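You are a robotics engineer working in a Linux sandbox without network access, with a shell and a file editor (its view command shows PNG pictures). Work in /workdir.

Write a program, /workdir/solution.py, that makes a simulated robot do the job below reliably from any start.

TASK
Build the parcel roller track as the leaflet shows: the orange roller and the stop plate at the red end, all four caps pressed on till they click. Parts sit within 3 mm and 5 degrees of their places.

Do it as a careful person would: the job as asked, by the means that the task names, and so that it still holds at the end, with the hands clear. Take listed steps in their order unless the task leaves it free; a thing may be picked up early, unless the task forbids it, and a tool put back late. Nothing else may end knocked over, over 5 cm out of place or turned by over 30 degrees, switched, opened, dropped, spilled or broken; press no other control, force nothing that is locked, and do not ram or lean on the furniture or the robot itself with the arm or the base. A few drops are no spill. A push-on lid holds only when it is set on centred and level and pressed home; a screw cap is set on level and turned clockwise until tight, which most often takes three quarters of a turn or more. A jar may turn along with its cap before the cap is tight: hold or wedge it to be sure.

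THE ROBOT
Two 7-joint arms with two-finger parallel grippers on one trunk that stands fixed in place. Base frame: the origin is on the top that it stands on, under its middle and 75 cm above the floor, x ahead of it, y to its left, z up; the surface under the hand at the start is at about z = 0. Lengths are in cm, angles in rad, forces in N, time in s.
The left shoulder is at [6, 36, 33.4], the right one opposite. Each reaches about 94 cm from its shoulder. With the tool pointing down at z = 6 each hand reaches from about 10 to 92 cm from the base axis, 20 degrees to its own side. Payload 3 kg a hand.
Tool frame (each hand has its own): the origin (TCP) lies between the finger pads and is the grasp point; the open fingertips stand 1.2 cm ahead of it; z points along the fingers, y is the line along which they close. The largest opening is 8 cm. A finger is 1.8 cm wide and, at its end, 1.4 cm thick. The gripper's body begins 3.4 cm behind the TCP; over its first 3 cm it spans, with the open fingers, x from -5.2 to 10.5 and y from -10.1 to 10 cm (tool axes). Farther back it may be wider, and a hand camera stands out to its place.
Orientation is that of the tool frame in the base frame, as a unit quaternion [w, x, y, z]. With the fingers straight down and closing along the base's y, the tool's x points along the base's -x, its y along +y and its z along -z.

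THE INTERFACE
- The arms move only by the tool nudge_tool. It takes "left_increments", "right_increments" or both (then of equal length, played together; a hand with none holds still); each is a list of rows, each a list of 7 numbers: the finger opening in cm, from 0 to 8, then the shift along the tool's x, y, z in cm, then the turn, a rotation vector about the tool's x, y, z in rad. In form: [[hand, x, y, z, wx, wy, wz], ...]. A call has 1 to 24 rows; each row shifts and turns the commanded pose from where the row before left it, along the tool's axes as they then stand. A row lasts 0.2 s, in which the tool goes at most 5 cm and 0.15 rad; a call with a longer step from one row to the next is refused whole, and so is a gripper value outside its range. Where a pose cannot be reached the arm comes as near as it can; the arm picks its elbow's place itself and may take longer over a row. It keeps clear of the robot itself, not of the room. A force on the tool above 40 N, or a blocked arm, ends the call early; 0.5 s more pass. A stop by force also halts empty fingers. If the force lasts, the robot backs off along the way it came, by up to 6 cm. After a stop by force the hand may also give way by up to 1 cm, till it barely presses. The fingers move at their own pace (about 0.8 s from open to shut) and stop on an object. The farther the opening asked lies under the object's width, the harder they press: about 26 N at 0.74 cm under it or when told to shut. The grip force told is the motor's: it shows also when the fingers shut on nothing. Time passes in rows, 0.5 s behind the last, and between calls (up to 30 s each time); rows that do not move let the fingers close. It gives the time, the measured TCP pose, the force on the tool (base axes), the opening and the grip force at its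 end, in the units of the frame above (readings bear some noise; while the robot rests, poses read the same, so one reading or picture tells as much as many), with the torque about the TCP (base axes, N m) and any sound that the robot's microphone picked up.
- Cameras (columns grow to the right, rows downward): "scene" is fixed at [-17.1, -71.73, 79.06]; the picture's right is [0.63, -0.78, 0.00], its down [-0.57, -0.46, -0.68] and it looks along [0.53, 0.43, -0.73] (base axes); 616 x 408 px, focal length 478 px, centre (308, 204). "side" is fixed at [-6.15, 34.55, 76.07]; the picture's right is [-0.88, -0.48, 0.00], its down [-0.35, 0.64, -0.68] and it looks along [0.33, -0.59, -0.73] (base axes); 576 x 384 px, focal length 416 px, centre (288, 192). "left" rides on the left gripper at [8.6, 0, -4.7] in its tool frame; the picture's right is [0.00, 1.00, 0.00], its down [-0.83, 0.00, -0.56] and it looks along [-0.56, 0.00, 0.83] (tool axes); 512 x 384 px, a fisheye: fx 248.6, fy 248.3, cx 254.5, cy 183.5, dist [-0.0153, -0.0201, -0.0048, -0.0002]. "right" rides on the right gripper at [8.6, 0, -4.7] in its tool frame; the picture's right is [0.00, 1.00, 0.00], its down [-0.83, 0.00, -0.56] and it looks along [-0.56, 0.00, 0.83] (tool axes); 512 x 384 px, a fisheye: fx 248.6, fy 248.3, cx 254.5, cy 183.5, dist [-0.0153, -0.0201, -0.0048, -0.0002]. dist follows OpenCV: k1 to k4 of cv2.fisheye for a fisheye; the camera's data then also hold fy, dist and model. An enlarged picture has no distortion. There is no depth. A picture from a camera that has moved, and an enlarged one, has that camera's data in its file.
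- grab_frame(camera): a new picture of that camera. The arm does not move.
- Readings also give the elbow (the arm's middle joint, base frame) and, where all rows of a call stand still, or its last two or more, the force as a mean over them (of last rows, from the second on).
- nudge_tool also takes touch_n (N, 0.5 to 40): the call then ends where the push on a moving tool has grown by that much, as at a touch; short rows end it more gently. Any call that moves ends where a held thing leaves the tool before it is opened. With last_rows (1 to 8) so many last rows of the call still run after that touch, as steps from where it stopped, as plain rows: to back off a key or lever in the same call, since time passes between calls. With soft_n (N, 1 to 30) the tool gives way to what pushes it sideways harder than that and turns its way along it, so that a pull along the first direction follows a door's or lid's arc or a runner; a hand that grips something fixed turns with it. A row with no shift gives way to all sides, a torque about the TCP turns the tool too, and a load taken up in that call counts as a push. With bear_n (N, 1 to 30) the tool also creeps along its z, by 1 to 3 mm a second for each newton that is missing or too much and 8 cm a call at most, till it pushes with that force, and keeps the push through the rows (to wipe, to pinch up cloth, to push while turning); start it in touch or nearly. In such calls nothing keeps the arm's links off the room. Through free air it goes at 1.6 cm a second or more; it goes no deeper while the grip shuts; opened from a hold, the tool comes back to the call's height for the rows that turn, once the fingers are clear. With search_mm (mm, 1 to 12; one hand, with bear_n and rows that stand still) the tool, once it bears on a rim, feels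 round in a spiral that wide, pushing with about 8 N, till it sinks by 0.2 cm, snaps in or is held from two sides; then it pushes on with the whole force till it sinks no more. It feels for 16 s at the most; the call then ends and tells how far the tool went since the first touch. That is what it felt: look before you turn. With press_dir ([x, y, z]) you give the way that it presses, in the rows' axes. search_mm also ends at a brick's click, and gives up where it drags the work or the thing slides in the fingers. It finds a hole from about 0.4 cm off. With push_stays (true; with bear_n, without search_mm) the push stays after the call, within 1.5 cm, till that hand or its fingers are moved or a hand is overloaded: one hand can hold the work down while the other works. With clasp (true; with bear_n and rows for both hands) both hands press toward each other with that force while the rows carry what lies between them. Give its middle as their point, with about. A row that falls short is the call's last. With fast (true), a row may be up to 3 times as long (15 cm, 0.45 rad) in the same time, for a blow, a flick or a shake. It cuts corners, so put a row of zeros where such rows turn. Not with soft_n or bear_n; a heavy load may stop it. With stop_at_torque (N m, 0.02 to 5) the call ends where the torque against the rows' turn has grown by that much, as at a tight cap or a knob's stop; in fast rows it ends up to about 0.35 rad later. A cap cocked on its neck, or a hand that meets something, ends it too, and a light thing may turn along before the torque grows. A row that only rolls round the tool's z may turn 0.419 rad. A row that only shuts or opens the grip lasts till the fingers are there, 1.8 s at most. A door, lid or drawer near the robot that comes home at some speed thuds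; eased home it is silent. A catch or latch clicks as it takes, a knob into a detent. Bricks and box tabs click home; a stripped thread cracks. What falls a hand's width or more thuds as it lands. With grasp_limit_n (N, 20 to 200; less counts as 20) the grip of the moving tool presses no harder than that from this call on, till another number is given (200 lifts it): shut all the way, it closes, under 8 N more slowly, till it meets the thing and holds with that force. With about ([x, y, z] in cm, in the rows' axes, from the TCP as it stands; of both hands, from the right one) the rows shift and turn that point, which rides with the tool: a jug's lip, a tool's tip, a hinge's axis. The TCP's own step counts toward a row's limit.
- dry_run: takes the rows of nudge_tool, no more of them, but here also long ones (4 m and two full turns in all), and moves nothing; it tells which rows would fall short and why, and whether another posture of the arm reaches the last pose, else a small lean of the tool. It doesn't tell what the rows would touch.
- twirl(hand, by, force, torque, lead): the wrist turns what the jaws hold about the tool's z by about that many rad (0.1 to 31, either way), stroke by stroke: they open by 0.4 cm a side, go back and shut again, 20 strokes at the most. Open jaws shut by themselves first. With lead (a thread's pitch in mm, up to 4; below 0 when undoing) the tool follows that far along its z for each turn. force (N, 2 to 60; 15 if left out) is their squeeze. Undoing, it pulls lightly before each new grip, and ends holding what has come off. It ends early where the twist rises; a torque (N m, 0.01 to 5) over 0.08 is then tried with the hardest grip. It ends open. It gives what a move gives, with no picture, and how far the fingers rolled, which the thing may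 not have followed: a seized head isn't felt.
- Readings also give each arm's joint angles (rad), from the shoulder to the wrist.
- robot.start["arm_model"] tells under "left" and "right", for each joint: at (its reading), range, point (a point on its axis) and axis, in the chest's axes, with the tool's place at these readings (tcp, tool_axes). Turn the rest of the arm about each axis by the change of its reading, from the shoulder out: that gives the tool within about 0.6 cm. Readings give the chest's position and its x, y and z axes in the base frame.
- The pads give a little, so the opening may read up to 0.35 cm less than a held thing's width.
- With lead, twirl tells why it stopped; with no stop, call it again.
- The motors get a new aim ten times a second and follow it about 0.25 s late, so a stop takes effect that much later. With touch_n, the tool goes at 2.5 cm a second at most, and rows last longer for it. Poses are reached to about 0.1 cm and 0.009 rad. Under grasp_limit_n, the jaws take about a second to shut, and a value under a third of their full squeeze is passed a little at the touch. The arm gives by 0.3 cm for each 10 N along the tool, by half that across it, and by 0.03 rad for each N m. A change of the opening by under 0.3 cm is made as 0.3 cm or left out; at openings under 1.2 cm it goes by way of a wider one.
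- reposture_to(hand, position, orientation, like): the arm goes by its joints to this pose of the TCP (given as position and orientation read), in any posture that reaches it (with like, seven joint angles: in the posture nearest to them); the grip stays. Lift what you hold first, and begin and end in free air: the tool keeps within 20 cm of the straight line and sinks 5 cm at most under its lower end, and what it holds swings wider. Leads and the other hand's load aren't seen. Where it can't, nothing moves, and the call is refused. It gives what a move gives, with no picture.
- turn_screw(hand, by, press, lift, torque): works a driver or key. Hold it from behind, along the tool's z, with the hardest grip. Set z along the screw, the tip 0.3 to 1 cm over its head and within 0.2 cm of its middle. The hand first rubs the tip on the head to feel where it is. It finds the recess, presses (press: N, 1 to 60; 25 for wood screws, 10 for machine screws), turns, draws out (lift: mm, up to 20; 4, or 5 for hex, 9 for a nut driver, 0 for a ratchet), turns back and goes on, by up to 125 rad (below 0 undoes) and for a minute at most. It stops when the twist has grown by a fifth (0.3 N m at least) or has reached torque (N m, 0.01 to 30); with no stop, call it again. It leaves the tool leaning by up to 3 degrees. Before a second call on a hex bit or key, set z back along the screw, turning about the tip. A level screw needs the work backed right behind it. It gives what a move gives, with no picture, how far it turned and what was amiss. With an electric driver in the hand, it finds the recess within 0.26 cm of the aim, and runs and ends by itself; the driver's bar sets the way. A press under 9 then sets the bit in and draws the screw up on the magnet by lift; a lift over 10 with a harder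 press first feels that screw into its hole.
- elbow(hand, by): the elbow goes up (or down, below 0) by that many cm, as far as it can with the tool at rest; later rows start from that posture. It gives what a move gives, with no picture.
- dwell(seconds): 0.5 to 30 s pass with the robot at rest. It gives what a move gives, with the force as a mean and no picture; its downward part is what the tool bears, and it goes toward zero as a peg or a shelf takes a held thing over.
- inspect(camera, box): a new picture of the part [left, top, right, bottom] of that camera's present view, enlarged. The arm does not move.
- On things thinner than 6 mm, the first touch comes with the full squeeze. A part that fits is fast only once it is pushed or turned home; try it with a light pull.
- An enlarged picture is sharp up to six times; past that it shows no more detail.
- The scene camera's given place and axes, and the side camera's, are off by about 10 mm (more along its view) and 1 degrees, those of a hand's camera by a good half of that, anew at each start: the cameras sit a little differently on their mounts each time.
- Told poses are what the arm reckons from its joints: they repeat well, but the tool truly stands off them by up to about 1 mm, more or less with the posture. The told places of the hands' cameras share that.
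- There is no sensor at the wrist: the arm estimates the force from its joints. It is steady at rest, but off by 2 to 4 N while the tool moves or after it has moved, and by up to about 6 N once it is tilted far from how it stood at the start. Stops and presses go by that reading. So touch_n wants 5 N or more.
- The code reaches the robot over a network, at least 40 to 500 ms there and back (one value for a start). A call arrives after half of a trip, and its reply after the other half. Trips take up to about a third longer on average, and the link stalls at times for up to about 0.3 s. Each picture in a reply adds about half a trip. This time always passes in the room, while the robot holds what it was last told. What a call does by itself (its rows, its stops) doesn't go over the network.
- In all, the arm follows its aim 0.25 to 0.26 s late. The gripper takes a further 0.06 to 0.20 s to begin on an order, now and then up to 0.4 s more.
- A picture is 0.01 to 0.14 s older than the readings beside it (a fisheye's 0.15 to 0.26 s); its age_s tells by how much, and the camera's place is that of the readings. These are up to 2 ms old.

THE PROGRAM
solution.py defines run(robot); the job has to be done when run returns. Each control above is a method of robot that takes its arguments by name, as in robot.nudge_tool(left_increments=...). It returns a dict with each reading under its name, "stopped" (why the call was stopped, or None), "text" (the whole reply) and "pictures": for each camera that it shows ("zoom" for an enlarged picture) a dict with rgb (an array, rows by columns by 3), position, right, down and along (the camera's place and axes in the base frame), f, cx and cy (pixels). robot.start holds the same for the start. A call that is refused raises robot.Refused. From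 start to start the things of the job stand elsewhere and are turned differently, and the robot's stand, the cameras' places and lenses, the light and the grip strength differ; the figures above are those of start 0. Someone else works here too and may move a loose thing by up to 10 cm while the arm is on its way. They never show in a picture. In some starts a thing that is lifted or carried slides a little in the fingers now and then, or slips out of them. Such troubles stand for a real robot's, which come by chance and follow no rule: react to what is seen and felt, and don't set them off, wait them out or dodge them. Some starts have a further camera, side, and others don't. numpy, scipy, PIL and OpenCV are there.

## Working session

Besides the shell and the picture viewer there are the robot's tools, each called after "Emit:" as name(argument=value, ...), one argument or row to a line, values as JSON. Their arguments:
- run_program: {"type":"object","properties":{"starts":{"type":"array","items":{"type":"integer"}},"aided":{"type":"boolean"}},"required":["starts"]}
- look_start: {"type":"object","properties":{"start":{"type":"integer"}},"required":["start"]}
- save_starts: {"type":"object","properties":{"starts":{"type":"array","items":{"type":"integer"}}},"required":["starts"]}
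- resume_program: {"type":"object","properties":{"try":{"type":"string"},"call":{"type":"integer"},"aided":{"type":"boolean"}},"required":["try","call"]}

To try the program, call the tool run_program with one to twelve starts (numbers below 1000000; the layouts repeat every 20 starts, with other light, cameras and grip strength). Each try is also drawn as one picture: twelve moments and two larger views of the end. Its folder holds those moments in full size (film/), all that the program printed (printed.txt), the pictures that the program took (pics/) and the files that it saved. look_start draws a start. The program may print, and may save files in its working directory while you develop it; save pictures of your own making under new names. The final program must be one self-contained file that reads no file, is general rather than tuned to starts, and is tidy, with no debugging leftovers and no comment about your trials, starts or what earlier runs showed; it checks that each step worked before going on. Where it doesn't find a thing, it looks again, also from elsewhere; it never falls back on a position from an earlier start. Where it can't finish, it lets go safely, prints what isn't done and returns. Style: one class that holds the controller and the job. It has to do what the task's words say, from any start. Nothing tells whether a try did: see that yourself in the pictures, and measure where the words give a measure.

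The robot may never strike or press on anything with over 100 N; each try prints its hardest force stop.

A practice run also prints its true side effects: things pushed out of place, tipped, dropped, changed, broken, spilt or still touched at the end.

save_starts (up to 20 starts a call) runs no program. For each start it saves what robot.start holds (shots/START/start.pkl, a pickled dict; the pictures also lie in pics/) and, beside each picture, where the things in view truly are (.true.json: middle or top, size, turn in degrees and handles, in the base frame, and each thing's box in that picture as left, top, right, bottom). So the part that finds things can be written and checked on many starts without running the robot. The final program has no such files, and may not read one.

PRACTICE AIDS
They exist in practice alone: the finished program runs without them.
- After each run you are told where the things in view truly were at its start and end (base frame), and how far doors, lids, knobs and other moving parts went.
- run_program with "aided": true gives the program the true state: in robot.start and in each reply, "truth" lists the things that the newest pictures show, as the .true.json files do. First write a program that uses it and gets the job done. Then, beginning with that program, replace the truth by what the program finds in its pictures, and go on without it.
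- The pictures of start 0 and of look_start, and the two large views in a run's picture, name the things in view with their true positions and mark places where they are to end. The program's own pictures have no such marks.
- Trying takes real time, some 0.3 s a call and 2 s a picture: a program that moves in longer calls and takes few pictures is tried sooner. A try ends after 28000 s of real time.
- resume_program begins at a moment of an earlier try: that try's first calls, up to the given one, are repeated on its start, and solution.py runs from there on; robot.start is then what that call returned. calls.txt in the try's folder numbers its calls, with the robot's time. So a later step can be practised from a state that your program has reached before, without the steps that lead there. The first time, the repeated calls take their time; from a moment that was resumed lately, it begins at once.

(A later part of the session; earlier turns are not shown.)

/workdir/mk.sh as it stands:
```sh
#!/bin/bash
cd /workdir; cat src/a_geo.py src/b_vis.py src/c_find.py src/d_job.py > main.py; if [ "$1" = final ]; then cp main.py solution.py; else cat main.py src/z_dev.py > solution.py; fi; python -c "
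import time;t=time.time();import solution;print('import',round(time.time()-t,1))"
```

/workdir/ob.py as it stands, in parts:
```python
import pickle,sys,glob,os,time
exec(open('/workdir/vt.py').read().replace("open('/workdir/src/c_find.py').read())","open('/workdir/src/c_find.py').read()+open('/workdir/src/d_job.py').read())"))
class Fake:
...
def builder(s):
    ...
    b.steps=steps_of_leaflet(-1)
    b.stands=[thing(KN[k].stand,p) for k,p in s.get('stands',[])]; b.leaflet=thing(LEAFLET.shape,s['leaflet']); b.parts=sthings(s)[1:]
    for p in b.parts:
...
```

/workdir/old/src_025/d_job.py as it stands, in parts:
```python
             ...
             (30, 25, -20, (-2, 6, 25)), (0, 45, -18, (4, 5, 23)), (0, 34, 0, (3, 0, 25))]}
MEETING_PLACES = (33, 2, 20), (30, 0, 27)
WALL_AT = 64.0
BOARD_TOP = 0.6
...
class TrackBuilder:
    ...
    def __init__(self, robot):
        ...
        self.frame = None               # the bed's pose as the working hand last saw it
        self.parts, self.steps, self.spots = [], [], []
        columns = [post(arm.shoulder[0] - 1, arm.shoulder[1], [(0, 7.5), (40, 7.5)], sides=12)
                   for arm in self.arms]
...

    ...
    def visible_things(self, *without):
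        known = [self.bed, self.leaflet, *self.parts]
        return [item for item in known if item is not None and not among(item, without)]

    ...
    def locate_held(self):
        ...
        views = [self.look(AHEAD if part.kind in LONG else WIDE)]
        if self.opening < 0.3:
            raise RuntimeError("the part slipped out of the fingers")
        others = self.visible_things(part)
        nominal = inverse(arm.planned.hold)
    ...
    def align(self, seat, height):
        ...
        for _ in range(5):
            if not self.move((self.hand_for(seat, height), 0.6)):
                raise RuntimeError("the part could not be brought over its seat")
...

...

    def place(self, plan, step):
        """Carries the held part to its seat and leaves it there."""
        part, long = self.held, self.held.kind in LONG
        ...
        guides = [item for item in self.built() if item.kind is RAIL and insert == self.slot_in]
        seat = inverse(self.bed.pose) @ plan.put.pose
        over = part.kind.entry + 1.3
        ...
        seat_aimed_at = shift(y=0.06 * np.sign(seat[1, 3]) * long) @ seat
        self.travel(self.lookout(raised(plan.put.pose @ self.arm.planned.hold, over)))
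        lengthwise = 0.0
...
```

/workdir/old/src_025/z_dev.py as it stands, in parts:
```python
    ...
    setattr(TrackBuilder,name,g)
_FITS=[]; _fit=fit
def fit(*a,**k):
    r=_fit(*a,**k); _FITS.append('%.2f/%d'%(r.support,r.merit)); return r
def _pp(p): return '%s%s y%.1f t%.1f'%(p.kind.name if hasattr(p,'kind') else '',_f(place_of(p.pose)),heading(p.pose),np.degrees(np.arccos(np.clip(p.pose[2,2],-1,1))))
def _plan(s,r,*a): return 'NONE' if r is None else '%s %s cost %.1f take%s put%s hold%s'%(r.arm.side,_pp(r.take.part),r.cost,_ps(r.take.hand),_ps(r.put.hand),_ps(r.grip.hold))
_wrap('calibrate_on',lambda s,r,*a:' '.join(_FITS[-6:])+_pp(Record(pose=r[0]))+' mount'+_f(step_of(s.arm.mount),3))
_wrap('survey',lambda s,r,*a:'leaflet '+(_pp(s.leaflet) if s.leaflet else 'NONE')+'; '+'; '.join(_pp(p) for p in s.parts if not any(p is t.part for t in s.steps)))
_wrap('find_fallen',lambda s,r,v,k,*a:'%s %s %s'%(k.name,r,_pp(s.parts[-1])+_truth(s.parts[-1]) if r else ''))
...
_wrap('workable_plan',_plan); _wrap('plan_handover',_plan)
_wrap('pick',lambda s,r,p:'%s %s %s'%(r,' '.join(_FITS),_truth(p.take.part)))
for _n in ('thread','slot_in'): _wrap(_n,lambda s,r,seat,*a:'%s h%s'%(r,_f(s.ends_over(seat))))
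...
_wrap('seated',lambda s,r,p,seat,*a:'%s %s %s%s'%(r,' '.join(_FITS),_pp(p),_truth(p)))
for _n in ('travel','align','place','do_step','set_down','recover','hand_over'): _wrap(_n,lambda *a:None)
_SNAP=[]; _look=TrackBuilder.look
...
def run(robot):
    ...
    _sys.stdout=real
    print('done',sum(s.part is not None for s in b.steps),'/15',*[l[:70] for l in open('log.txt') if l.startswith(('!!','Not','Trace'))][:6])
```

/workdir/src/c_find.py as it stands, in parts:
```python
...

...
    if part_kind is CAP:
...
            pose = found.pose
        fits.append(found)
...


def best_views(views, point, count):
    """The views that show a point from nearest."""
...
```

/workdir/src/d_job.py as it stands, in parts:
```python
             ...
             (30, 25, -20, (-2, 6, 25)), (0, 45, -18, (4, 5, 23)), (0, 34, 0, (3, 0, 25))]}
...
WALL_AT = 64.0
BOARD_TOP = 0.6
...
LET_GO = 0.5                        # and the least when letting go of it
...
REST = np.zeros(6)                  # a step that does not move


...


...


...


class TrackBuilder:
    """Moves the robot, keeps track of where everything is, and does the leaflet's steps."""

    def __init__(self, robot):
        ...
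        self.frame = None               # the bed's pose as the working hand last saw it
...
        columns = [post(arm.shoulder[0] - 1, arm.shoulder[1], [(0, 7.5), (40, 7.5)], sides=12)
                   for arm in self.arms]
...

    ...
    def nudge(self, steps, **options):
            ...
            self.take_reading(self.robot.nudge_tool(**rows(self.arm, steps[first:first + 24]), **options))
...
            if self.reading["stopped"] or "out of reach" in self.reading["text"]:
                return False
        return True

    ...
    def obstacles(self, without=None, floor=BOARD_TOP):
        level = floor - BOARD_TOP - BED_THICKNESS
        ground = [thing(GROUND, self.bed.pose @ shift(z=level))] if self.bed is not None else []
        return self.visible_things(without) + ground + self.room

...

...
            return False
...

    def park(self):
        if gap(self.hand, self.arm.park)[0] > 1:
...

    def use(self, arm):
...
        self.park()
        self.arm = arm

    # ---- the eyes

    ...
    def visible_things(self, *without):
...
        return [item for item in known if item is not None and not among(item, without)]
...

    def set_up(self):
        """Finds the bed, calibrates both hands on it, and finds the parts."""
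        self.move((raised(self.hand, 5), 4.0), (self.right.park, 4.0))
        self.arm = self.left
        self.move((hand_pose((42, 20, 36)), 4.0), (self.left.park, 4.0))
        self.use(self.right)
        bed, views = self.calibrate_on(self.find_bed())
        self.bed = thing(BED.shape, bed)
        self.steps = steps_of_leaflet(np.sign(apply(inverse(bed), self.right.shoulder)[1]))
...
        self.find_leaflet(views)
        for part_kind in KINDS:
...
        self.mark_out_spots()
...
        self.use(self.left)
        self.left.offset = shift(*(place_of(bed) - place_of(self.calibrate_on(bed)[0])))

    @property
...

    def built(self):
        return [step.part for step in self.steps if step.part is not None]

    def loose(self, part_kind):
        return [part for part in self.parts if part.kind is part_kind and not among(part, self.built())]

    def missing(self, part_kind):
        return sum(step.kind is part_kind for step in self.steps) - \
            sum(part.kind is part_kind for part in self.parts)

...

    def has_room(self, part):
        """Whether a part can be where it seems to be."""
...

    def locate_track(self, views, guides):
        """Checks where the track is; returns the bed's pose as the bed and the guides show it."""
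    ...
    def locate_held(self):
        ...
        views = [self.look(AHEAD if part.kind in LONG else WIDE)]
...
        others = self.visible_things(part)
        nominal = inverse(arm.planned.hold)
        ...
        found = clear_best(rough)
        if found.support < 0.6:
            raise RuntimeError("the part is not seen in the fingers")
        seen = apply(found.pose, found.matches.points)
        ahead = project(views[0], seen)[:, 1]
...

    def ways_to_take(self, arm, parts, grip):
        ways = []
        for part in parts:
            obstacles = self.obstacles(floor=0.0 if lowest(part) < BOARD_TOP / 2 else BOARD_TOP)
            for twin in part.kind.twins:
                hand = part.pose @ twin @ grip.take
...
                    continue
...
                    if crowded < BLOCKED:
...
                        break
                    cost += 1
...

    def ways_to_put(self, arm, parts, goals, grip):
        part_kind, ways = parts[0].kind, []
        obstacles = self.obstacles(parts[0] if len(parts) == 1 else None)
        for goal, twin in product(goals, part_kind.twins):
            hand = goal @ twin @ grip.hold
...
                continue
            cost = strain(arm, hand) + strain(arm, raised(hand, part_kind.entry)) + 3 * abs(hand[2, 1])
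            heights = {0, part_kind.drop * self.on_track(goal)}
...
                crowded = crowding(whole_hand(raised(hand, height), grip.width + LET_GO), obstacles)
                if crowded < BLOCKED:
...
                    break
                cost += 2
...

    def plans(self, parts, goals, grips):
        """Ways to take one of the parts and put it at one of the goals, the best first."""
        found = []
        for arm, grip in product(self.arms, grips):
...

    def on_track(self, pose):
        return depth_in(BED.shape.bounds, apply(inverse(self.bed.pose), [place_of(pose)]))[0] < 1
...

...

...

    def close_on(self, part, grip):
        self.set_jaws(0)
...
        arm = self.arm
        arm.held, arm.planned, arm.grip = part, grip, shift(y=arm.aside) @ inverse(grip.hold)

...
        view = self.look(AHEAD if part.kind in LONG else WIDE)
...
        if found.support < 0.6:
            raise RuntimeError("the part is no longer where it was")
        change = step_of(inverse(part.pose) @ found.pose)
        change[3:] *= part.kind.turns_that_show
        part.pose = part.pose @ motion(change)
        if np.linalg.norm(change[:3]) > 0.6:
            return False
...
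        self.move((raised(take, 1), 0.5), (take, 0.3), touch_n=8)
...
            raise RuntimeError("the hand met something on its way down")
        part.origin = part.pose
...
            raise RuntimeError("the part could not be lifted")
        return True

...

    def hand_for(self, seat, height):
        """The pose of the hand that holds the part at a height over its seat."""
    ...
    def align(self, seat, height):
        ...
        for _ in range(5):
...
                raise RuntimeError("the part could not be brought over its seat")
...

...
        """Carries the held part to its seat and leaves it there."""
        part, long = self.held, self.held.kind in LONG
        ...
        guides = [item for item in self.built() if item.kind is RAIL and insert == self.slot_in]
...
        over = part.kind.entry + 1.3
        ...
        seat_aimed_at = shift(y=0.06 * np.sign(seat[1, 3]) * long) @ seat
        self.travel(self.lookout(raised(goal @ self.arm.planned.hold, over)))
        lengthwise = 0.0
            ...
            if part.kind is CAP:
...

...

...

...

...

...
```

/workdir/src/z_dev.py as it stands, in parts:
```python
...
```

```bash
cd /workdir && python - <<'E'
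s=open('src/d_job.py').read()
def between(a,b): return s.index(a), s.index(b)
def rep(a,b,new):
    global s
    i,j=between(a,b); assert i<j,(a,b); s=s[:i]+new+s[j:]
def sub(a,b):
    global s
    assert a in s,a; s=s.replace(a,b)

sub("MEETING_PLACES = (33, 2, 20), (30, 0, 27)\n",'''MEETINGS = [shift(*place) @ turn("z", yaw) @ turn("x", roll)     # of a part between the hands
            for place in ((32, 0, 22), (36, 0, 28)) for yaw in (0, 30, -30, 180, 150, 210)
            for roll in range(0, 360, 15)]
''')
sub("REST = np.zeros(6) ","HANDOVER_ROOM = 1.8\nREST = np.zeros(6) ")
sub('''        self.parts, self.steps, self.spots = [], [], []
''','''        self.parts, self.stands, self.steps, self.spots = [], [], [], []
        self.snags = []                 # poses at which a hand has met something unseen
        self.in_doubt = False           # whether things may have moved since the last survey
''')
sub('''            if self.reading["stopped"] or "out of reach" in self.reading["text"]:
                return False
''','''            if "left the tool" in (self.reading["stopped"] or ""):
                raise RuntimeError("the part slipped in the fingers")
            if self.reading["stopped"] or "out of reach" in self.reading["text"]:
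                return False
''')
rep("    def use(self, arm):","    # ---- the eyes",'''    def use(self, arm):
        """Puts an arm to work, once the other has gone aside."""
        self.arm = self.other(arm)
        self.park()
        self.arm = arm

''')
sub("known = [self.bed, self.leaflet, *self.parts]","known = [self.bed, self.leaflet, *self.stands, *self.parts]")
sub('''        level = floor - BOARD_TOP - BED_THICKNESS
''','''        level = floor - BOARD_TOP - BED_THICKNESS
''')
rep("    def set_up(self):","    def locate_track(",'''    def set_up(self):
        """Finds the bed, calibrates both hands on it, and finds the parts."""
        self.move((raised(self.hand, 5), 4.0), (self.right.park, 4.0))
        self.arm = self.left
        self.move((hand_pose((42, 20, 36)), 4.0), (self.left.park, 4.0))
        self.use(self.right)
        bed, views = self.calibrate_on(self.find_bed())
        self.bed = thing(BED.shape, bed)
        self.steps = steps_of_leaflet(np.sign(apply(inverse(bed), self.right.shoulder)[1]))
        views += self.look_over(SURVEY_POSES)
        self.find_leaflet(views)
        for part_kind in KINDS:
            self.find_waiting(views, part_kind)
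        self.stands = [thing(part.kind.stand, part.pose) for part in self.parts if part.kind.stand]
        self.mark_out_spots()
        self.in_doubt = any(map(self.missing, KINDS))
        self.use(self.left)
        self.left.offset = shift(*(place_of(bed) - place_of(self.calibrate_on(bed)[0])))

    @property
    def board_level(self):
        return self.bed.pose[2, 3] - BED_THICKNESS

    def built(self):
        return [step.part for step in self.steps if step.part is not None]

    def loose(self, part_kind):
        return [part for part in self.parts if part.kind is part_kind and not among(part, self.built())]

    def missing(self, part_kind):
        return sum(step.kind is part_kind for step in self.steps) - \\
            sum(part.kind is part_kind for part in self.parts)

    def forget(self, part):
        """Has a part looked for anew before the next step."""
        self.parts = [other for other in self.parts if other is not part]
        self.in_doubt = True

    def has_room(self, part):
        """Whether a part can be where it seems to be."""
        return lowest(part) > -0.45 and \\
            all(clearance(part, other, 0) > -0.45 for other in self.visible_things())

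    def look_over(self, poses):
        views = []
        for pose in sorted(poses, key=lambda pose: pose[1, 3], reverse=self.hand[1, 3] > -24):
            self.travel(pose)
            views.append(self.look())
        return views

    def find_leaflet(self, views):
        for place in block_places(views, LEAFLET.colour, LEAFLET.block, 0.0, [self.bed], 2):
            foot = place @ turn("z", 180 * (place[:2, 1] @ place[:2, 3] < 0)) @ shift(y=-2.5)
            found = fit(best_views(views, place_of(foot), 4), [thing(LEAFLET.shape, foot)],
                        [self.bed], (0.8, 0.8, 0.1, 0.01, 0.01, 0.04))
            if found.support > 0.7:
                self.leaflet = thing(LEAFLET.shape, found.pose)
                return

    def find_waiting(self, views, part_kind):
        """Adds the parts of one kind that stand upright on the board."""
        others, floor = self.visible_things(), self.board_level + part_kind.lift
        fits = []
        for place in block_places(views, part_kind.colour, part_kind.block, floor, others,
                                  self.missing(part_kind) + 2):
            near = best_views(views, place_of(place), 4)
            found = max((fit(near, [thing(part_kind.shape, place @ way)], others,
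                             (0.4, 0.4, 0.04, 0.002, 0.002, 0.04))
                         for way in (END_FOR_END if part_kind is RAMP else SAME)),
                        key=lambda found: found.support)
            if found.support > 0.6:
                fits.append(found)
        for found in sorted(fits, key=lambda found: -found.support):
            pose = shift(*found.pose[:2, 3], floor + part_kind.block[2] / 2) @ turn("z", heading(found.pose))
            part = thing(part_kind.shape, pose, kind=part_kind, stray=False)
            if self.missing(part_kind) and self.has_room(part):
                self.parts.append(part)

    def look_round(self, item):
        """Enlarged views of a thing from three sides."""
        middle, size = place_of(item.pose), item.shape.radius
        self.use(self.left if middle[1] > 8 else self.right)
        self.arm.jaws = 8.0
        outline = apply(item.pose, item.shape.bounds.corners)
        outline += 2.0 * np.sign(outline - middle)
        views = []
        for x, y in ((7, 0), (-2, 7), (-2, -7)):
            goals = [self.viewpoint(apply(shift(*middle[:2], 20 + size / 3) @ turn("z", yaw), (x, y, 0)), yaw)
                     for yaw in self.arm.mirror * np.array([0, 40, 80, -40, 120])]
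            for goal in goals:
                if strain(self.arm, goal) < 2 and self.has_way_to(goal):
                    self.travel(goal)
                    views.append(self.close_up(outline))
                    break
        return views

    def find_fallen(self, views, part_kind):
        """Looks for a part that may lie anywhere and in any way; tells whether it was found."""
        others, tried = self.visible_things(), []
        for rough in likely_poses(views, part_kind, others):
            x, y, _ = middle = place_of(rough.pose)
            if len(tried) == 3 or any(np.linalg.norm(middle - place) < 3 for place in tried):
                continue
            tried.append(middle)
            near = self.look_round(thing(part_kind.shape, rough.pose))
            reach = part_kind.shape.radius + 4
            guesses = [guess.pose for guess in likely_poses(
                near, part_kind, others, (x - reach, x + reach, y - reach, y + reach))]
            guesses += [self.bed.pose @ step.seat for step in self.steps if step.kind is part_kind
                        and step.part is None and gap(self.bed.pose @ step.seat, rough.pose)[0] < 3]
            for found in fit_freely(near, part_kind, guesses, others):
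                part = thing(part_kind.shape, levelled(part_kind, found.pose), kind=part_kind, stray=True)
                if found.support > 0.65 and self.has_room(part):
                    self.parts.append(part)
                    return True
        return False

    def survey(self):
        """Looks over the board, checks every part's place, and searches for those not there."""
        self.use(self.right)
        views = self.look_over(SURVEY_POSES)
        self.locate_track(best_views(views, place_of(self.bed.pose), 1), [])
        for part in self.parts:
            found = fit(best_views(views, place_of(part.pose), 2), [part], self.visible_things(part),
                        (0.12, 0.12, 0.1, 0.004, 0.004, 0.008))
            gone = found.merit < 0 if among(part, self.built()) else found.support < 0.7
            if gone or misfit(part.kind, found.pose, part.pose).max() > 0.5:
                self.forget(part)
        for step in self.steps:
            if not among(step.part, self.parts):
                step.part = None
        for more in ([], OUTER_POSES):
            if any(map(self.missing, KINDS)):
                self.use(self.right)
                views += self.look_over([pose for pose in more if self.has_way_to(pose)])
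            for part_kind in KINDS:
                while self.missing(part_kind) and self.find_fallen(views, part_kind):
                    pass
        self.in_doubt = False

''')
sub('''    def park(self):''','''    def has_way_to(self, goal):
        if crowding(whole_hand(goal, self.arm.jaws), self.obstacles(self.held)) >= BLOCKED:
            return False
        return any(map(self.in_reach, self.routes(self.arm, self.hand, goal)[:2]))

    def park(self):''')
sub('''        if self.opening < 0.3:
            raise RuntimeError("the part slipped out of the fingers")
        others''','''        self.check_grip(arm.planned)
        others''')
sub('''        if found.support < 0.6:
            raise RuntimeError("the part is not seen in the fingers")
''','''        if found.support < 0.6:
            raise RuntimeError("the part is not seen in the fingers")
''')

rep("    def ways_to_take(","    def on_track(",'''    def ways_to_take(self, arm, parts, grip):
        ways = []
        for part in parts:
            obstacles = self.obstacles(floor=0.0 if lowest(part) < BOARD_TOP / 2 else BOARD_TOP)
            for twin in part.kind.twins:
                hand = part.pose @ twin @ grip.take
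                if not points_down(hand):
                    continue
                cost = grip.cost + strain(arm, hand) + 3 * abs(hand[2, 1])
                cost += 4 * sum(np.less(gap(hand, snag), (1.5, 0.5)).all() for snag in self.snags)
                for room in JAW_ROOMS if strain(arm, hand) < 8 else ():
                    crowded = crowding(whole_hand(hand, grip.span + room), obstacles)
                    if crowded < BLOCKED:
                        ways.append(Record(cost=cost + crowded, arm=arm, grip=grip, hand=hand,
                                           part=part, twin=twin, opening=grip.span + room))
                        break
                    cost += 1
        return cheapest(ways, 3)

    def ways_to_put(self, arm, parts, goals, grip):
        part_kind, ways = parts[0].kind, []
        obstacles = self.obstacles(parts[0] if len(parts) == 1 else None)
        for goal, twin in product(goals, part_kind.twins):
            hand = goal @ twin @ grip.hold
            if not points_down(hand):
                continue
            cost = strain(arm, hand) + strain(arm, raised(hand, part_kind.entry)) + 3 * abs(hand[2, 1])
            heights = {0, part_kind.drop * self.on_track(goal)}
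            for height in sorted(heights) if cost < 12 else ():
                crowded = crowding(whole_hand(raised(hand, height), grip.width + LET_GO), obstacles)
                if crowded < BLOCKED:
                    ways.append(Record(cost=cost + crowded, arm=arm, grip=grip,
                                       hand=raised(hand, height), pose=goal @ twin))
                    break
                cost += 2
        return cheapest(ways, 4)

    def plans(self, parts, goals, grips):
        """Ways to take one of the parts and put it at one of the goals, the best first."""
        found = []
        for arm, grip in product(self.arms, grips):
            takes = self.ways_to_take(arm, parts, grip)
            for take, put in product(takes, self.ways_to_put(arm, parts, goals, grip) if takes else ()):
                cost = take.cost + put.cost + 0.3 * gap(take.hand, put.hand)[1] + (arm is not self.arm)
                found.append(Record(cost=cost, take=take, put=put, meeting=None))
        return cheapest(found)

    def way_through(self, part, take, above, goal, grip):
        """The poses through which the working hand takes a part and carries it to a goal."""
        there = self.routes(self.arm, self.hand, above)
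        on = self.routes(self.arm, take, goal, part, inverse(grip.hold))
        return [*there[0], take, *on[0]] if there and on else None

    def workable_plan(self, parts, goals, grips):
        """The best plan for which an arm has a free way."""
        refused = []
        for plan in self.plans(parts, goals, grips):
            take, put = plan.take, plan.put
            if len(refused) > 16:
                break
            if any(way.arm is other.arm and np.less(gap(way.hand, other.hand), (0.4, 0.04)).all()
                   for way in (take, put) for other in refused):
                continue
            self.use(take.arm)
            over = raised(put.hand, take.part.kind.entry + 1.3)
            way = self.way_through(take.part, take.hand, raised(take.hand, 6), over, take.grip)
            if way and self.in_reach([*way, put.hand]):
                return plan
            refused.append(put if way and self.in_reach(way[:7]) else take)
        return None

    def mark_out_spots(self):
        """Notes the stretch of board that the long parts lie on as room for setting parts down."""
        places = np.array([place_of(part.pose) for part in self.parts if part.kind in LONG])
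        if len(places):
            x, low, high = np.median(places[:, 0]), places[:, 1].min(), places[:, 1].max()
            ys = sorted(np.arange(low, high + 1, 1.3), key=lambda y: abs(y - low - 5))
            self.spots = [shift(x + ahead, y, self.board_level) for ahead in (0, 4, -4) for y in ys]

    def spots_for(self, part, tilts=(0,)):
        """Lists of poses, one for each free spot, in which a part may be set down."""
        others = self.visible_things(part)
        angles = (0, 180) if part.kind in LONG else (0, 180, 90, 270)
        ways = [turn("z", angle) @ turn("y", tilt)
                for angle in angles[::2 - (part.kind is RAMP)] for tilt in tilts]
        for spot in self.spots:
            poses = [raised(spot @ way, 0.4 * (way[2, 2] < 1) - lowest(thing(part.shape, way))) for way in ways]
            poses = [pose for pose in poses if crowding([thing(part.shape, pose)], others, 2.2, 2.0) < BLOCKED]
            if poses:
                yield poses

    def leads_on(self, part, pose, goal):
        """Whether a part could go straight to its goal if it stood at the given pose."""
        present, part.pose = part.pose, pose
        plans = self.plans([part], [goal], part.kind.grips)
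        part.pose = present
        return bool(plans)

    def plan_regrip(self, part, goal):
        """A plan that sets a part down where it can be taken as its seat needs it.

        A fallen cap is turned as far as the hand can, and let go where it tips over further.
        """
        grips = part.kind.grips + part.kind.spare_grips
        if part.kind is PLATE or not any(self.ways_to_take(arm, [part], grip)
                                         for arm, grip in product(self.arms, grips)):
            return None
        tilts = (0,)
        if part.kind is CAP:
            tilts = (0, 20, -20, 34, -34) if part.pose[2, 2] > -0.5 else (90, -90, 112, -112)
        for poses in islice(self.spots_for(part, tilts), 8):
            if part.kind is not CAP and self.plans([part], poses, grips):
                poses = [pose for pose in poses if self.leads_on(part, pose, goal)]
            plan = self.workable_plan([part], poses, grips) if poses else None
            if plan is not None:
                return plan
        return None

    def handovers(self, part, goals):
        """Ways for one hand to take a part and for the other to take it over, the best first."""
        found = []
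        for giver in self.arms:
            taker = self.other(giver)
            takes = [way for grip in part.kind.spare_grips for way in self.ways_to_take(giver, [part], grip)]
            puts = [way for grip in part.kind.grips if np.allclose(grip.take, grip.hold)
                    for way in self.ways_to_put(taker, [part], goals, grip)]
            for take, put, twin in product(cheapest(takes, 10), cheapest(puts, 14), part.kind.twins[:2]):
                giving, taking = take.grip.hold, twin @ put.grip.hold
                cost = take.cost + put.cost + put.grip.cost + max(crowding(
                    whole_hand(giving @ shift(z=-first), take.grip.width + HANDOVER_ROOM),
                    whole_hand(taking @ shift(z=-second), put.grip.width + HANDOVER_ROOM), 1.5, 0.6)
                    for first, second in ((0, 0), (3, 0), (0, 3)))
                if cost < BLOCKED:
                    found.append(Record(cost=cost, take=take, put=put, taking=taking))
        plans = []
        for pair in cheapest(found, 30):
            meetings = [Record(**{**vars(pair), "meeting": pose, "cost": pair.cost
                                  + awkwardness(pair.take.arm, pose @ pair.take.grip.hold)
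                                  + awkwardness(pair.put.arm, pose @ pair.taking)}) for pose in MEETINGS]
            plans += cheapest(meetings, 3)
        return cheapest(plans, 40)

    def plan_handover(self, part, goals):
        """The best handover for which both arms have a free way."""
        for plan in self.handovers(part, goals):
            take, put, taking = plan.take, plan.put, plan.meeting @ plan.taking
            self.use(take.arm)
            self.use(put.arm)
            second = self.way_through(part, taking, taking @ shift(z=-6),
                                      raised(put.hand, part.kind.entry + 1.3), put.grip)
            if not second or not self.in_reach([*second, put.hand]):
                continue
            self.use(take.arm)
            first = self.way_through(part, take.hand, raised(take.hand, 6),
                                     plan.meeting @ take.grip.hold, take.grip)
            if first and self.in_reach(first, second[:7]):
                return plan
        return None

    def plan_for(self, parts, goal):
        """A plan that brings one of the parts to its goal, or at least nearer to it."""
        plan = self.workable_plan(parts, [goal], parts[0].kind.grips)
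        for part in parts:
            plan = plan or self.plan_regrip(part, goal)
        for part in parts:
            for goals in [[goal], *islice(self.spots_for(part), 2)]:
                if plan is None and part.stray and part.kind is not CAP:
                    plan = self.plan_handover(part, goals)
        return plan

''')
rep("    def close_on(","    def hand_for(",'''    def holds(self, grip):
        return grip.width - 0.45 < self.opening < grip.span + 0.3

    def check_grip(self, grip):
        if not self.holds(grip):
            raise RuntimeError("the part is not between the fingers")

    def close_on(self, part, grip):
        self.set_jaws(0)
        self.check_grip(grip)
        arm = self.arm
        arm.held, arm.planned, arm.grip = part, grip, shift(y=arm.aside) @ inverse(grip.hold)

    def pick(self, way):
        """Takes a part after a last look at it; tells whether it still lay as planned for."""
        part = way.part
        self.arm.jaws = way.opening
        self.travel(raised(way.hand, 6))
        view = self.look(AHEAD if part.kind in LONG else WIDE)
        found = fit([view], [part], self.visible_things(part), (0.3, 0.3, 0.04, 0.003, 0.003, 0.02))
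        if found.support < 0.6:
            raise RuntimeError("the part is no longer where it was")
        change = step_of(inverse(part.pose) @ found.pose)
        change[3:] *= part.kind.turns_that_show
        part.pose = part.pose @ motion(change)
        if np.linalg.norm(change[:3]) > 0.6:
            return False
        take = part.pose @ way.twin @ way.grip.take @ shift(y=-self.arm.aside)
        self.move((raised(take, 3.5), 1.5), touch_n=15)
        self.move((raised(take, 1), 0.5), (take, 0.3), touch_n=8)
        if gap(self.hand, take)[0] > 0.35:
            self.snags.append(way.hand)
            raise RuntimeError("the hand met something on its way down")
        part.origin = part.pose
        self.close_on(part, way.grip)
        if not self.move((raised(self.hand, 2.5), 0.6), touch_n=25):
            raise RuntimeError("the part could not be lifted")
        return True

    def hand_over(self, plan):
        """Passes the held part to the other hand."""
        giver, taker, part = self.arm, plan.put.arm, self.held
        self.move((raised(self.hand, 4), 1.0))
        with suppress(RuntimeError):
            self.locate_held()
        self.travel(plan.meeting @ plan.take.grip.hold)
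        self.check_grip(giver.planned)
        goal = part.pose @ plan.taking
        self.arm, taker.jaws = taker, plan.put.grip.width + HANDOVER_ROOM
        self.travel(goal @ shift(z=-6))
        try:
            if not self.move((goal, 0.6), touch_n=12):
                raise RuntimeError("the other hand met the part too early")
            self.close_on(part, plan.put.grip)
            giver.held, self.arm = None, giver
        finally:                        # the hand that does not keep the part backs off
            self.set_jaws(self.opening + HANDOVER_ROOM)
            self.move((self.hand @ shift(z=-6), 1.0))
        self.use(taker)

''')
sub("if not self.move((self.hand_for(seat, height), 0.6)):","if not self.move((self.hand_for(seat, height), 0.6), touch_n=15):")
sub('''    def place(self, plan, step):
        """Carries the held part to its seat and leaves it there."""''','''    def place(self, goal):
        """Carries the held part to its seat and leaves it there."""''')
sub("seat = inverse(self.bed.pose) @ plan.put.pose","seat = inverse(self.bed.pose) @ goal")
sub("raised(plan.put.pose @ self.arm.planned.hold, over)","raised(goal @ self.arm.planned.hold, over)")
sub('''            raise RuntimeError("the part is not in its seat")
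        step.part, part.pose = part, self.bed.pose @ seat
''','''            raise RuntimeError("the part is not in its seat")
''')
rep("    def set_down(self, pose):","def run(robot):",'''    def press_home(self, part, goal):
        """Presses on a part that has dropped into its seat; tells whether it is home then."""
        grips = [grip for grip in part.kind.grips if np.allclose(grip.take, grip.hold)]
        ways = [way for arm, grip in product(self.arms, cheapest(grips, 12))
                for way in self.ways_to_put(arm, [part], [goal], grip)]
        for way in cheapest(ways, 12):
            above = shift(*(apply(goal, part.kind.top) + 5 * UP - place_of(way.hand))) @ way.hand
            self.use(way.arm)
            if self.has_way_to(above):
                self.travel(above)
                self.sounds.clear()
                self.frame = self.bed.pose
                return abs(self.press_from_above(part.kind, goal)) < 0.3
        return False

    def set_down(self, pose):
        """Leaves the held part at a pose outside its seat."""
        part, self.frame = self.held, np.eye(4)
        self.travel(self.hand_for(pose, 4))
        with suppress(RuntimeError):
            self.locate_held()
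        self.check_grip(self.arm.planned)
        self.align(pose, 2)
        self.lower(pose, (0.5, 0.3), (-0.2, 0.15), touch=6)
        self.let_go()
        part.pose, part.stray = pose, False
        if pose[2, 2] < 0.99:
            self.forget(part)

    def put_away(self):
        """Sets the held part down where it came from or on a free spot, else where it is."""
        part, arm = self.held, self.arm
        self.move((raised(self.hand, 2), 0.6), touch_n=20)
        for poses in [[part.origin], *islice(self.spots_for(part), 3)]:
            for way in self.ways_to_put(arm, [part], poses, arm.planned):
                if self.has_way_to(raised(way.hand, 4)):
                    return self.set_down(way.pose)
        self.move((raised(self.hand, self.board_level - lowest(part)), 0.4), touch_n=7)
        return self.let_go()

    def recover(self):
        """Empties the hands after a mishap, and lifts the working one clear."""
        self.in_doubt = True
        for arm in self.arms:
            if arm.held is not None:
                self.use(arm)
                self.set_jaws(0)
                if self.holds(arm.planned):
                    with suppress(RuntimeError):
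                        self.put_away()
                if arm.held is not None and self.holds(arm.planned):
                    self.move((raised(self.hand, self.board_level - lowest(arm.held)), 0.4), touch_n=7)
                arm.held = None
        if self.arm.jaws == 0:
            self.set_jaws(self.opening + LET_GO)
        self.move((raised(self.hand, 4), 1.0), touch_n=20)

    # ---- the steps

    def attempt(self, step):
        """Works toward a step; returns the part if it is in its seat afterwards."""
        goal = self.bed.pose @ step.seat
        parts = self.loose(step.kind)
        if not parts:
            raise RuntimeError("the part was not found")
        strays = [part for part in parts if part.stray
                  and crowding([part], self.visible_things(part), 0.4, 0.3) >= BLOCKED]
        for part in strays:
            off = min((misfit(part.kind, part.pose @ twin, goal) for twin in part.kind.twins), key=max)
            if max(off[:2]) < 0.45 and off[2] < 1.2 and part.pose[2, 2] > 0.9:
                if self.press_home(part, goal):
                    return part
        plan = (strays and self.plan_for(strays, goal)) or self.plan_for(parts, goal)
        if plan is None:
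            for part in parts:
                self.forget(part)
            raise RuntimeError("there is no way to take the part")
        part = plan.take.part
        try:
            if not self.pick(plan.take):
                return None
            if plan.meeting is not None:
                self.hand_over(plan)
            if gap(plan.put.pose, goal)[0] > 0.1:
                return self.set_down(plan.put.pose)
            self.place(plan.put.pose)
            return part
        except RuntimeError:
            self.forget(part)
            raise

    def do_step(self, step):
        """Tries a step until it is done, or until an earlier one turns out to be undone."""
        for _ in range(12):
            try:
                self.raise_elbow()
                if self.in_doubt or not self.loose(step.kind):
                    self.survey()
                if self.open_steps()[0] is not step:
                    return
                step.part = self.attempt(step)
                if step.part is not None:
                    step.part.pose = self.bed.pose @ step.seat
                    return
            except RuntimeError as trouble:
                print(f"{step.kind.name}: {trouble}")
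                self.recover()
        raise RuntimeError(f"a {step.kind.name} could not be put in its place")

    def open_steps(self):
        return [step for step in self.steps if step.part is None]

    def build(self):
        try:
            self.set_up()
            for _ in range(2 * len(self.steps)):
                self.do_step(self.open_steps()[0])
                if not self.open_steps():
                    self.survey()
                if not self.open_steps():
                    break
        except RuntimeError as trouble:
            print("Stopped:", trouble)
        with suppress(RuntimeError):
            self.park()
        if self.steps and not self.open_steps():
            print("The track is built.")
        else:
            print("Not done:", ", ".join(step.kind.name for step in self.open_steps()) or "all steps")


''')
sub("class TrackBuilder:",'''def cheapest(options, count=None):
    return sorted(options, key=lambda option: option.cost)[:count]


def points_down(hand):
    return hand[2, 2] < -0.4 and abs(hand[2, 1]) < 0.5


def awkwardness(arm, hand):
    """A cost for a hand's pose at a handover, where it should reach in from its own side."""
    _, inward, upward = hand[:3, 2] * (1, arm.mirror, 1)
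    return strain(arm, hand) + 6 * max(0.0, 0.6 - inward) + 6 * max(0.0, upward + 0.2)


class TrackBuilder:''')
sub('''        self.move((self.hand_for(aim, over), 0.4))''','''        self.move((self.hand_for(aim, over), 0.4))''')
open('src/d_job.py','w').write(s)

s=open('src/c_find.py').read()
sub("def best_views(",'''def fit_freely(views, part_kind, guesses, others):
    """Fits a part from each of some rough poses; gives the results, the best first."""
    length, fits = part_kind.block[0], []
    spread = np.array([0.3, 0.3, 0.3, 0.12, min(0.2, 0.5 / length), min(0.2, 0.5 / length)])
    if part_kind is CAP:
        spread[3:] = 0.2
    spread[3:] *= part_kind.turns_that_show + 0.001
    for pose in guesses:
        for share in (1.0, 0.4):
            found = fit(views, [thing(part_kind.shape, pose)], others, share * spread, pose)
            pose = found.pose
        fits.append(found)
    return sorted(fits, key=lambda found: -found.merit)[:3]


def best_views(''')
open('src/c_find.py','w').write(s)

s=open('src/z_dev.py').read()
sub("r.arm.side,_pp(r.take.part),r.cost,_ps(r.take.hand),_ps(r.put.hand),_ps(r.grip.hold))","r.take.arm.side,_pp(r.take.part),r.cost,_ps(r.take.hand),_ps(r.put.hand),_ps(r.take.grip.hold))+(' meet%s %s'%(_ps(r.meeting@r.take.grip.hold),_ps(r.meeting@r.taking)) if r.meeting is not None else '')")
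sub("_truth(p.take.part)","_truth(p.part)")
sub("_wrap('survey',lambda s,r,*a:'leaflet '+(_pp(s.leaflet) if s.leaflet else 'NONE')+'; '+'; '.join(_pp(p) for p in s.parts if not any(p is t.part for t in s.steps)))",
"_wrap('set_up',lambda s,r,*a:'missing %s leaflet '%[k.name for k in KINDS if s.missing(k)]+(_pp(s.leaflet) if s.leaflet else 'NONE')+'; '+'; '.join(_pp(p) for p in s.parts))\n_wrap('survey',lambda s,r,*a:'missing %s open %d'%([k.name for k in KINDS if s.missing(k)],len(s.open_steps())))\n_wrap('forget',lambda s,r,p:_sys._getframe(2).f_code.co_name+' '+_pp(p)+' '+_LAST[0]); _wrap('press_home',lambda s,r,*a:str(r))")
sub("_FITS=[]; _fit=fit","_FITS=[]; _LAST=['']; _fit=fit")
sub("_FITS.append('%.2f/%d'%(r.support,r.merit)); return r","_LAST[0]='%.2f/%d'%(r.support,r.merit); _FITS.append(_LAST[0]); return r")
sub("'recover','hand_over')","'recover','hand_over','attempt','put_away','close_on')")
sub("print('done',sum(s.part is not None for s in b.steps),'/15',*[l[:70] for l in open('log.txt') if l.startswith(('!!','Not','Trace'))][:6])","print('done',sum(s.part is not None for s in b.steps),'/15',*[l[3:60].strip()+';' for l in open('log.txt') if l.startswith(('!!','Stop','Trace'))][:8])")
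sub("truth=[(t['name']","stands=[(k.name,t.pose.copy()) for t in s.stands for k in KINDS if k.stand is t.shape],truth=[(t['name']")
open('src/z_dev.py','w').write(s)
s=open('vt.py').read()
sub("kind=KN[k],state=st)","kind=KN[k],state=st,stray=False)")
open('vt.py','w').write(s)
s=open('ob.py').read()
sub("    b.leaflet=thing(","    b.stands=[thing(KN[k].stand,p) for k,p in s.get('stands',[])]; b.leaflet=thing(")
open('ob.py','w').write(s)
E
./mk.sh; python -m pyflakes main.py 2>&1 | head
```

```text
import 1.4
python3.13: No module named pyflakes
```

```bash
cd /workdir && cat > t15.py <<'E'
exec(open('/workdir/ob.py').read())
S=snaps('025_start0'); s0=[s for s in S.values() if s['why']=='pick'][0]
def fresh(nsteps):
    b=builder(s0); b.stands=[thing(p.kind.stand,p.pose) for p in b.parts if p.kind.stand]; b.mark_out_spots()
    b.in_reach=lambda *a:True; b.use=lambda a:setattr(b,'arm',a); b.pose_of=lambda a:a.park
    for st in b.steps[:nsteps]:
        p=min(b.loose(st.kind),key=lambda p:p.pose[1,3]); p.pose=b.bed.pose@st.seat; st.part=p
    return b
def case(name,n,xy,yaw,rest,floor=.6):
    b=fresh(n); st=b.steps[n]; p=min(b.loose(st.kind),key=lambda p:p.pose[1,3]); R=turn('z',yaw)@rest
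    p.pose=levelled(p.kind,shift(*xy,floor-lowest(thing(p.shape,R)))@R); p.stray=True; t=time.time()
    r=b.plan_for([p],b.bed.pose@st.seat)
    print(name,'%.0fs'%(time.time()-t),'NONE' if r is None else '%s %.1f take%s put%s tilt%.0f'%(r.take.arm.side,r.cost,ps(r.take.hand),ps(r.put.hand),np.degrees(np.arccos(min(1,r.put.pose[2,2]))))+(' meet %s %s'%(ps(r.meeting@r.take.grip.hold),ps(r.meeting@r.taking)) if r.meeting is not None else ''),flush=True)
if __name__=='__main__':
    case('rail side',0,(30,-4),5,ON_SIDE); case('rail side on bed',0,(23.6,-24),80,turn('x',-90),1.4); case('rail over',1,(30,-3),5,OVERTURNED)
    case('bar side',9,(30,0),20,ON_SIDE); case('plate flat',8,(30,-2),40,ON_SIDE)
    case('ramp high',7,(30,-2),40,turn('x',-90)); case('ramp slope',7,(30,-2),40,turn('x',148))
    case('cap side',11,(38,-25),40,turn('y',90)); case('cap over',11,(38,-25),40,OVERTURNED); case('roller',2,(34,-24),85,np.eye(4)); case('ramp normal',7,(39.2,-33),-90,np.eye(4))
E
timeout 560 python t15.py
```

```text
rail side 5s left 5.0 take[27.7 -4.2  2.6][-175.   25.    0.] put[ 17.7 -20.7   3.9][90. 36.  0.] tilt0 meet [34.5  1.9 28.9][168.  17.  48.] [38.5 -2.4 28.8][-3. 25. 51.]
rail side on bed 4s left 5.2 take[ 23.2 -26.2   3.4][-100.   25.    0.] put[ 17.7 -20.7   3.9][90. 36.  0.] tilt0 meet [37.4  2.1 28.6][  8.  12. -62.] [33.3 -2.2 28.9][-170.   31.  -36.]
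rail over 19s left 3.7 take[32.3 -2.8  3. ][ 5. 25.  0.] put[ 29.4 -25.4   3.6][90. 33.  0.] tilt0 meet [34.3  1.  22. ][-25.   0. -90.] [30.7 -0.9 22. ][33.  0. 90.]
bar side 10s left 6.1 take[32.9  1.1  2.6][20. 25.  0.] put[ 17.8 -20.7   6.2][90. 36.  0.] tilt0 meet [38.2  2.5 28.6][  8.  12. -62.] [33.3 -2.1 28.7][-170.   31.  -36.]
plate flat 3s left 2.9 take[28.5 -3.3  2. ][-140.   -0.    0.] put[ 25.7 -35.7   7.1][-0. 33. -0.] tilt0 meet [34.   0.7 28.7][180.   0.  45.] [38.2 -1.8 29.8][25. 23. 50.]
ramp high 4s right 5.4 take[32.8  0.4  4.3][40. 20. -0.] put[ 25.7 -11.4   5.8][180.  -0.   0.] tilt0 meet [39.7 -1.2 29.2][14. 14. 47.] [33.9  0.3 28.3][  0.   0. -45.]
ramp slope 1s NONE
cap side 1s left 8.5 take[ 38.  -25.    2.4][-140.   -9.    0.] put[30.5  1.1  2.8][-0. 47. -0.] tilt34
cap over 19s NONE
roller 1s left 15.1 take[ 34.1 -22.9   2.7][85. 12.  0.] put[ 24.6 -32.7   4.2][-0. 12. -0.] tilt0
ramp normal 1s right 8.6 take[ 39.2 -29.5   2.8][90. -0. -6.] put[ 27.1 -11.4   5.8][-0.  0. -0.] tilt0
```

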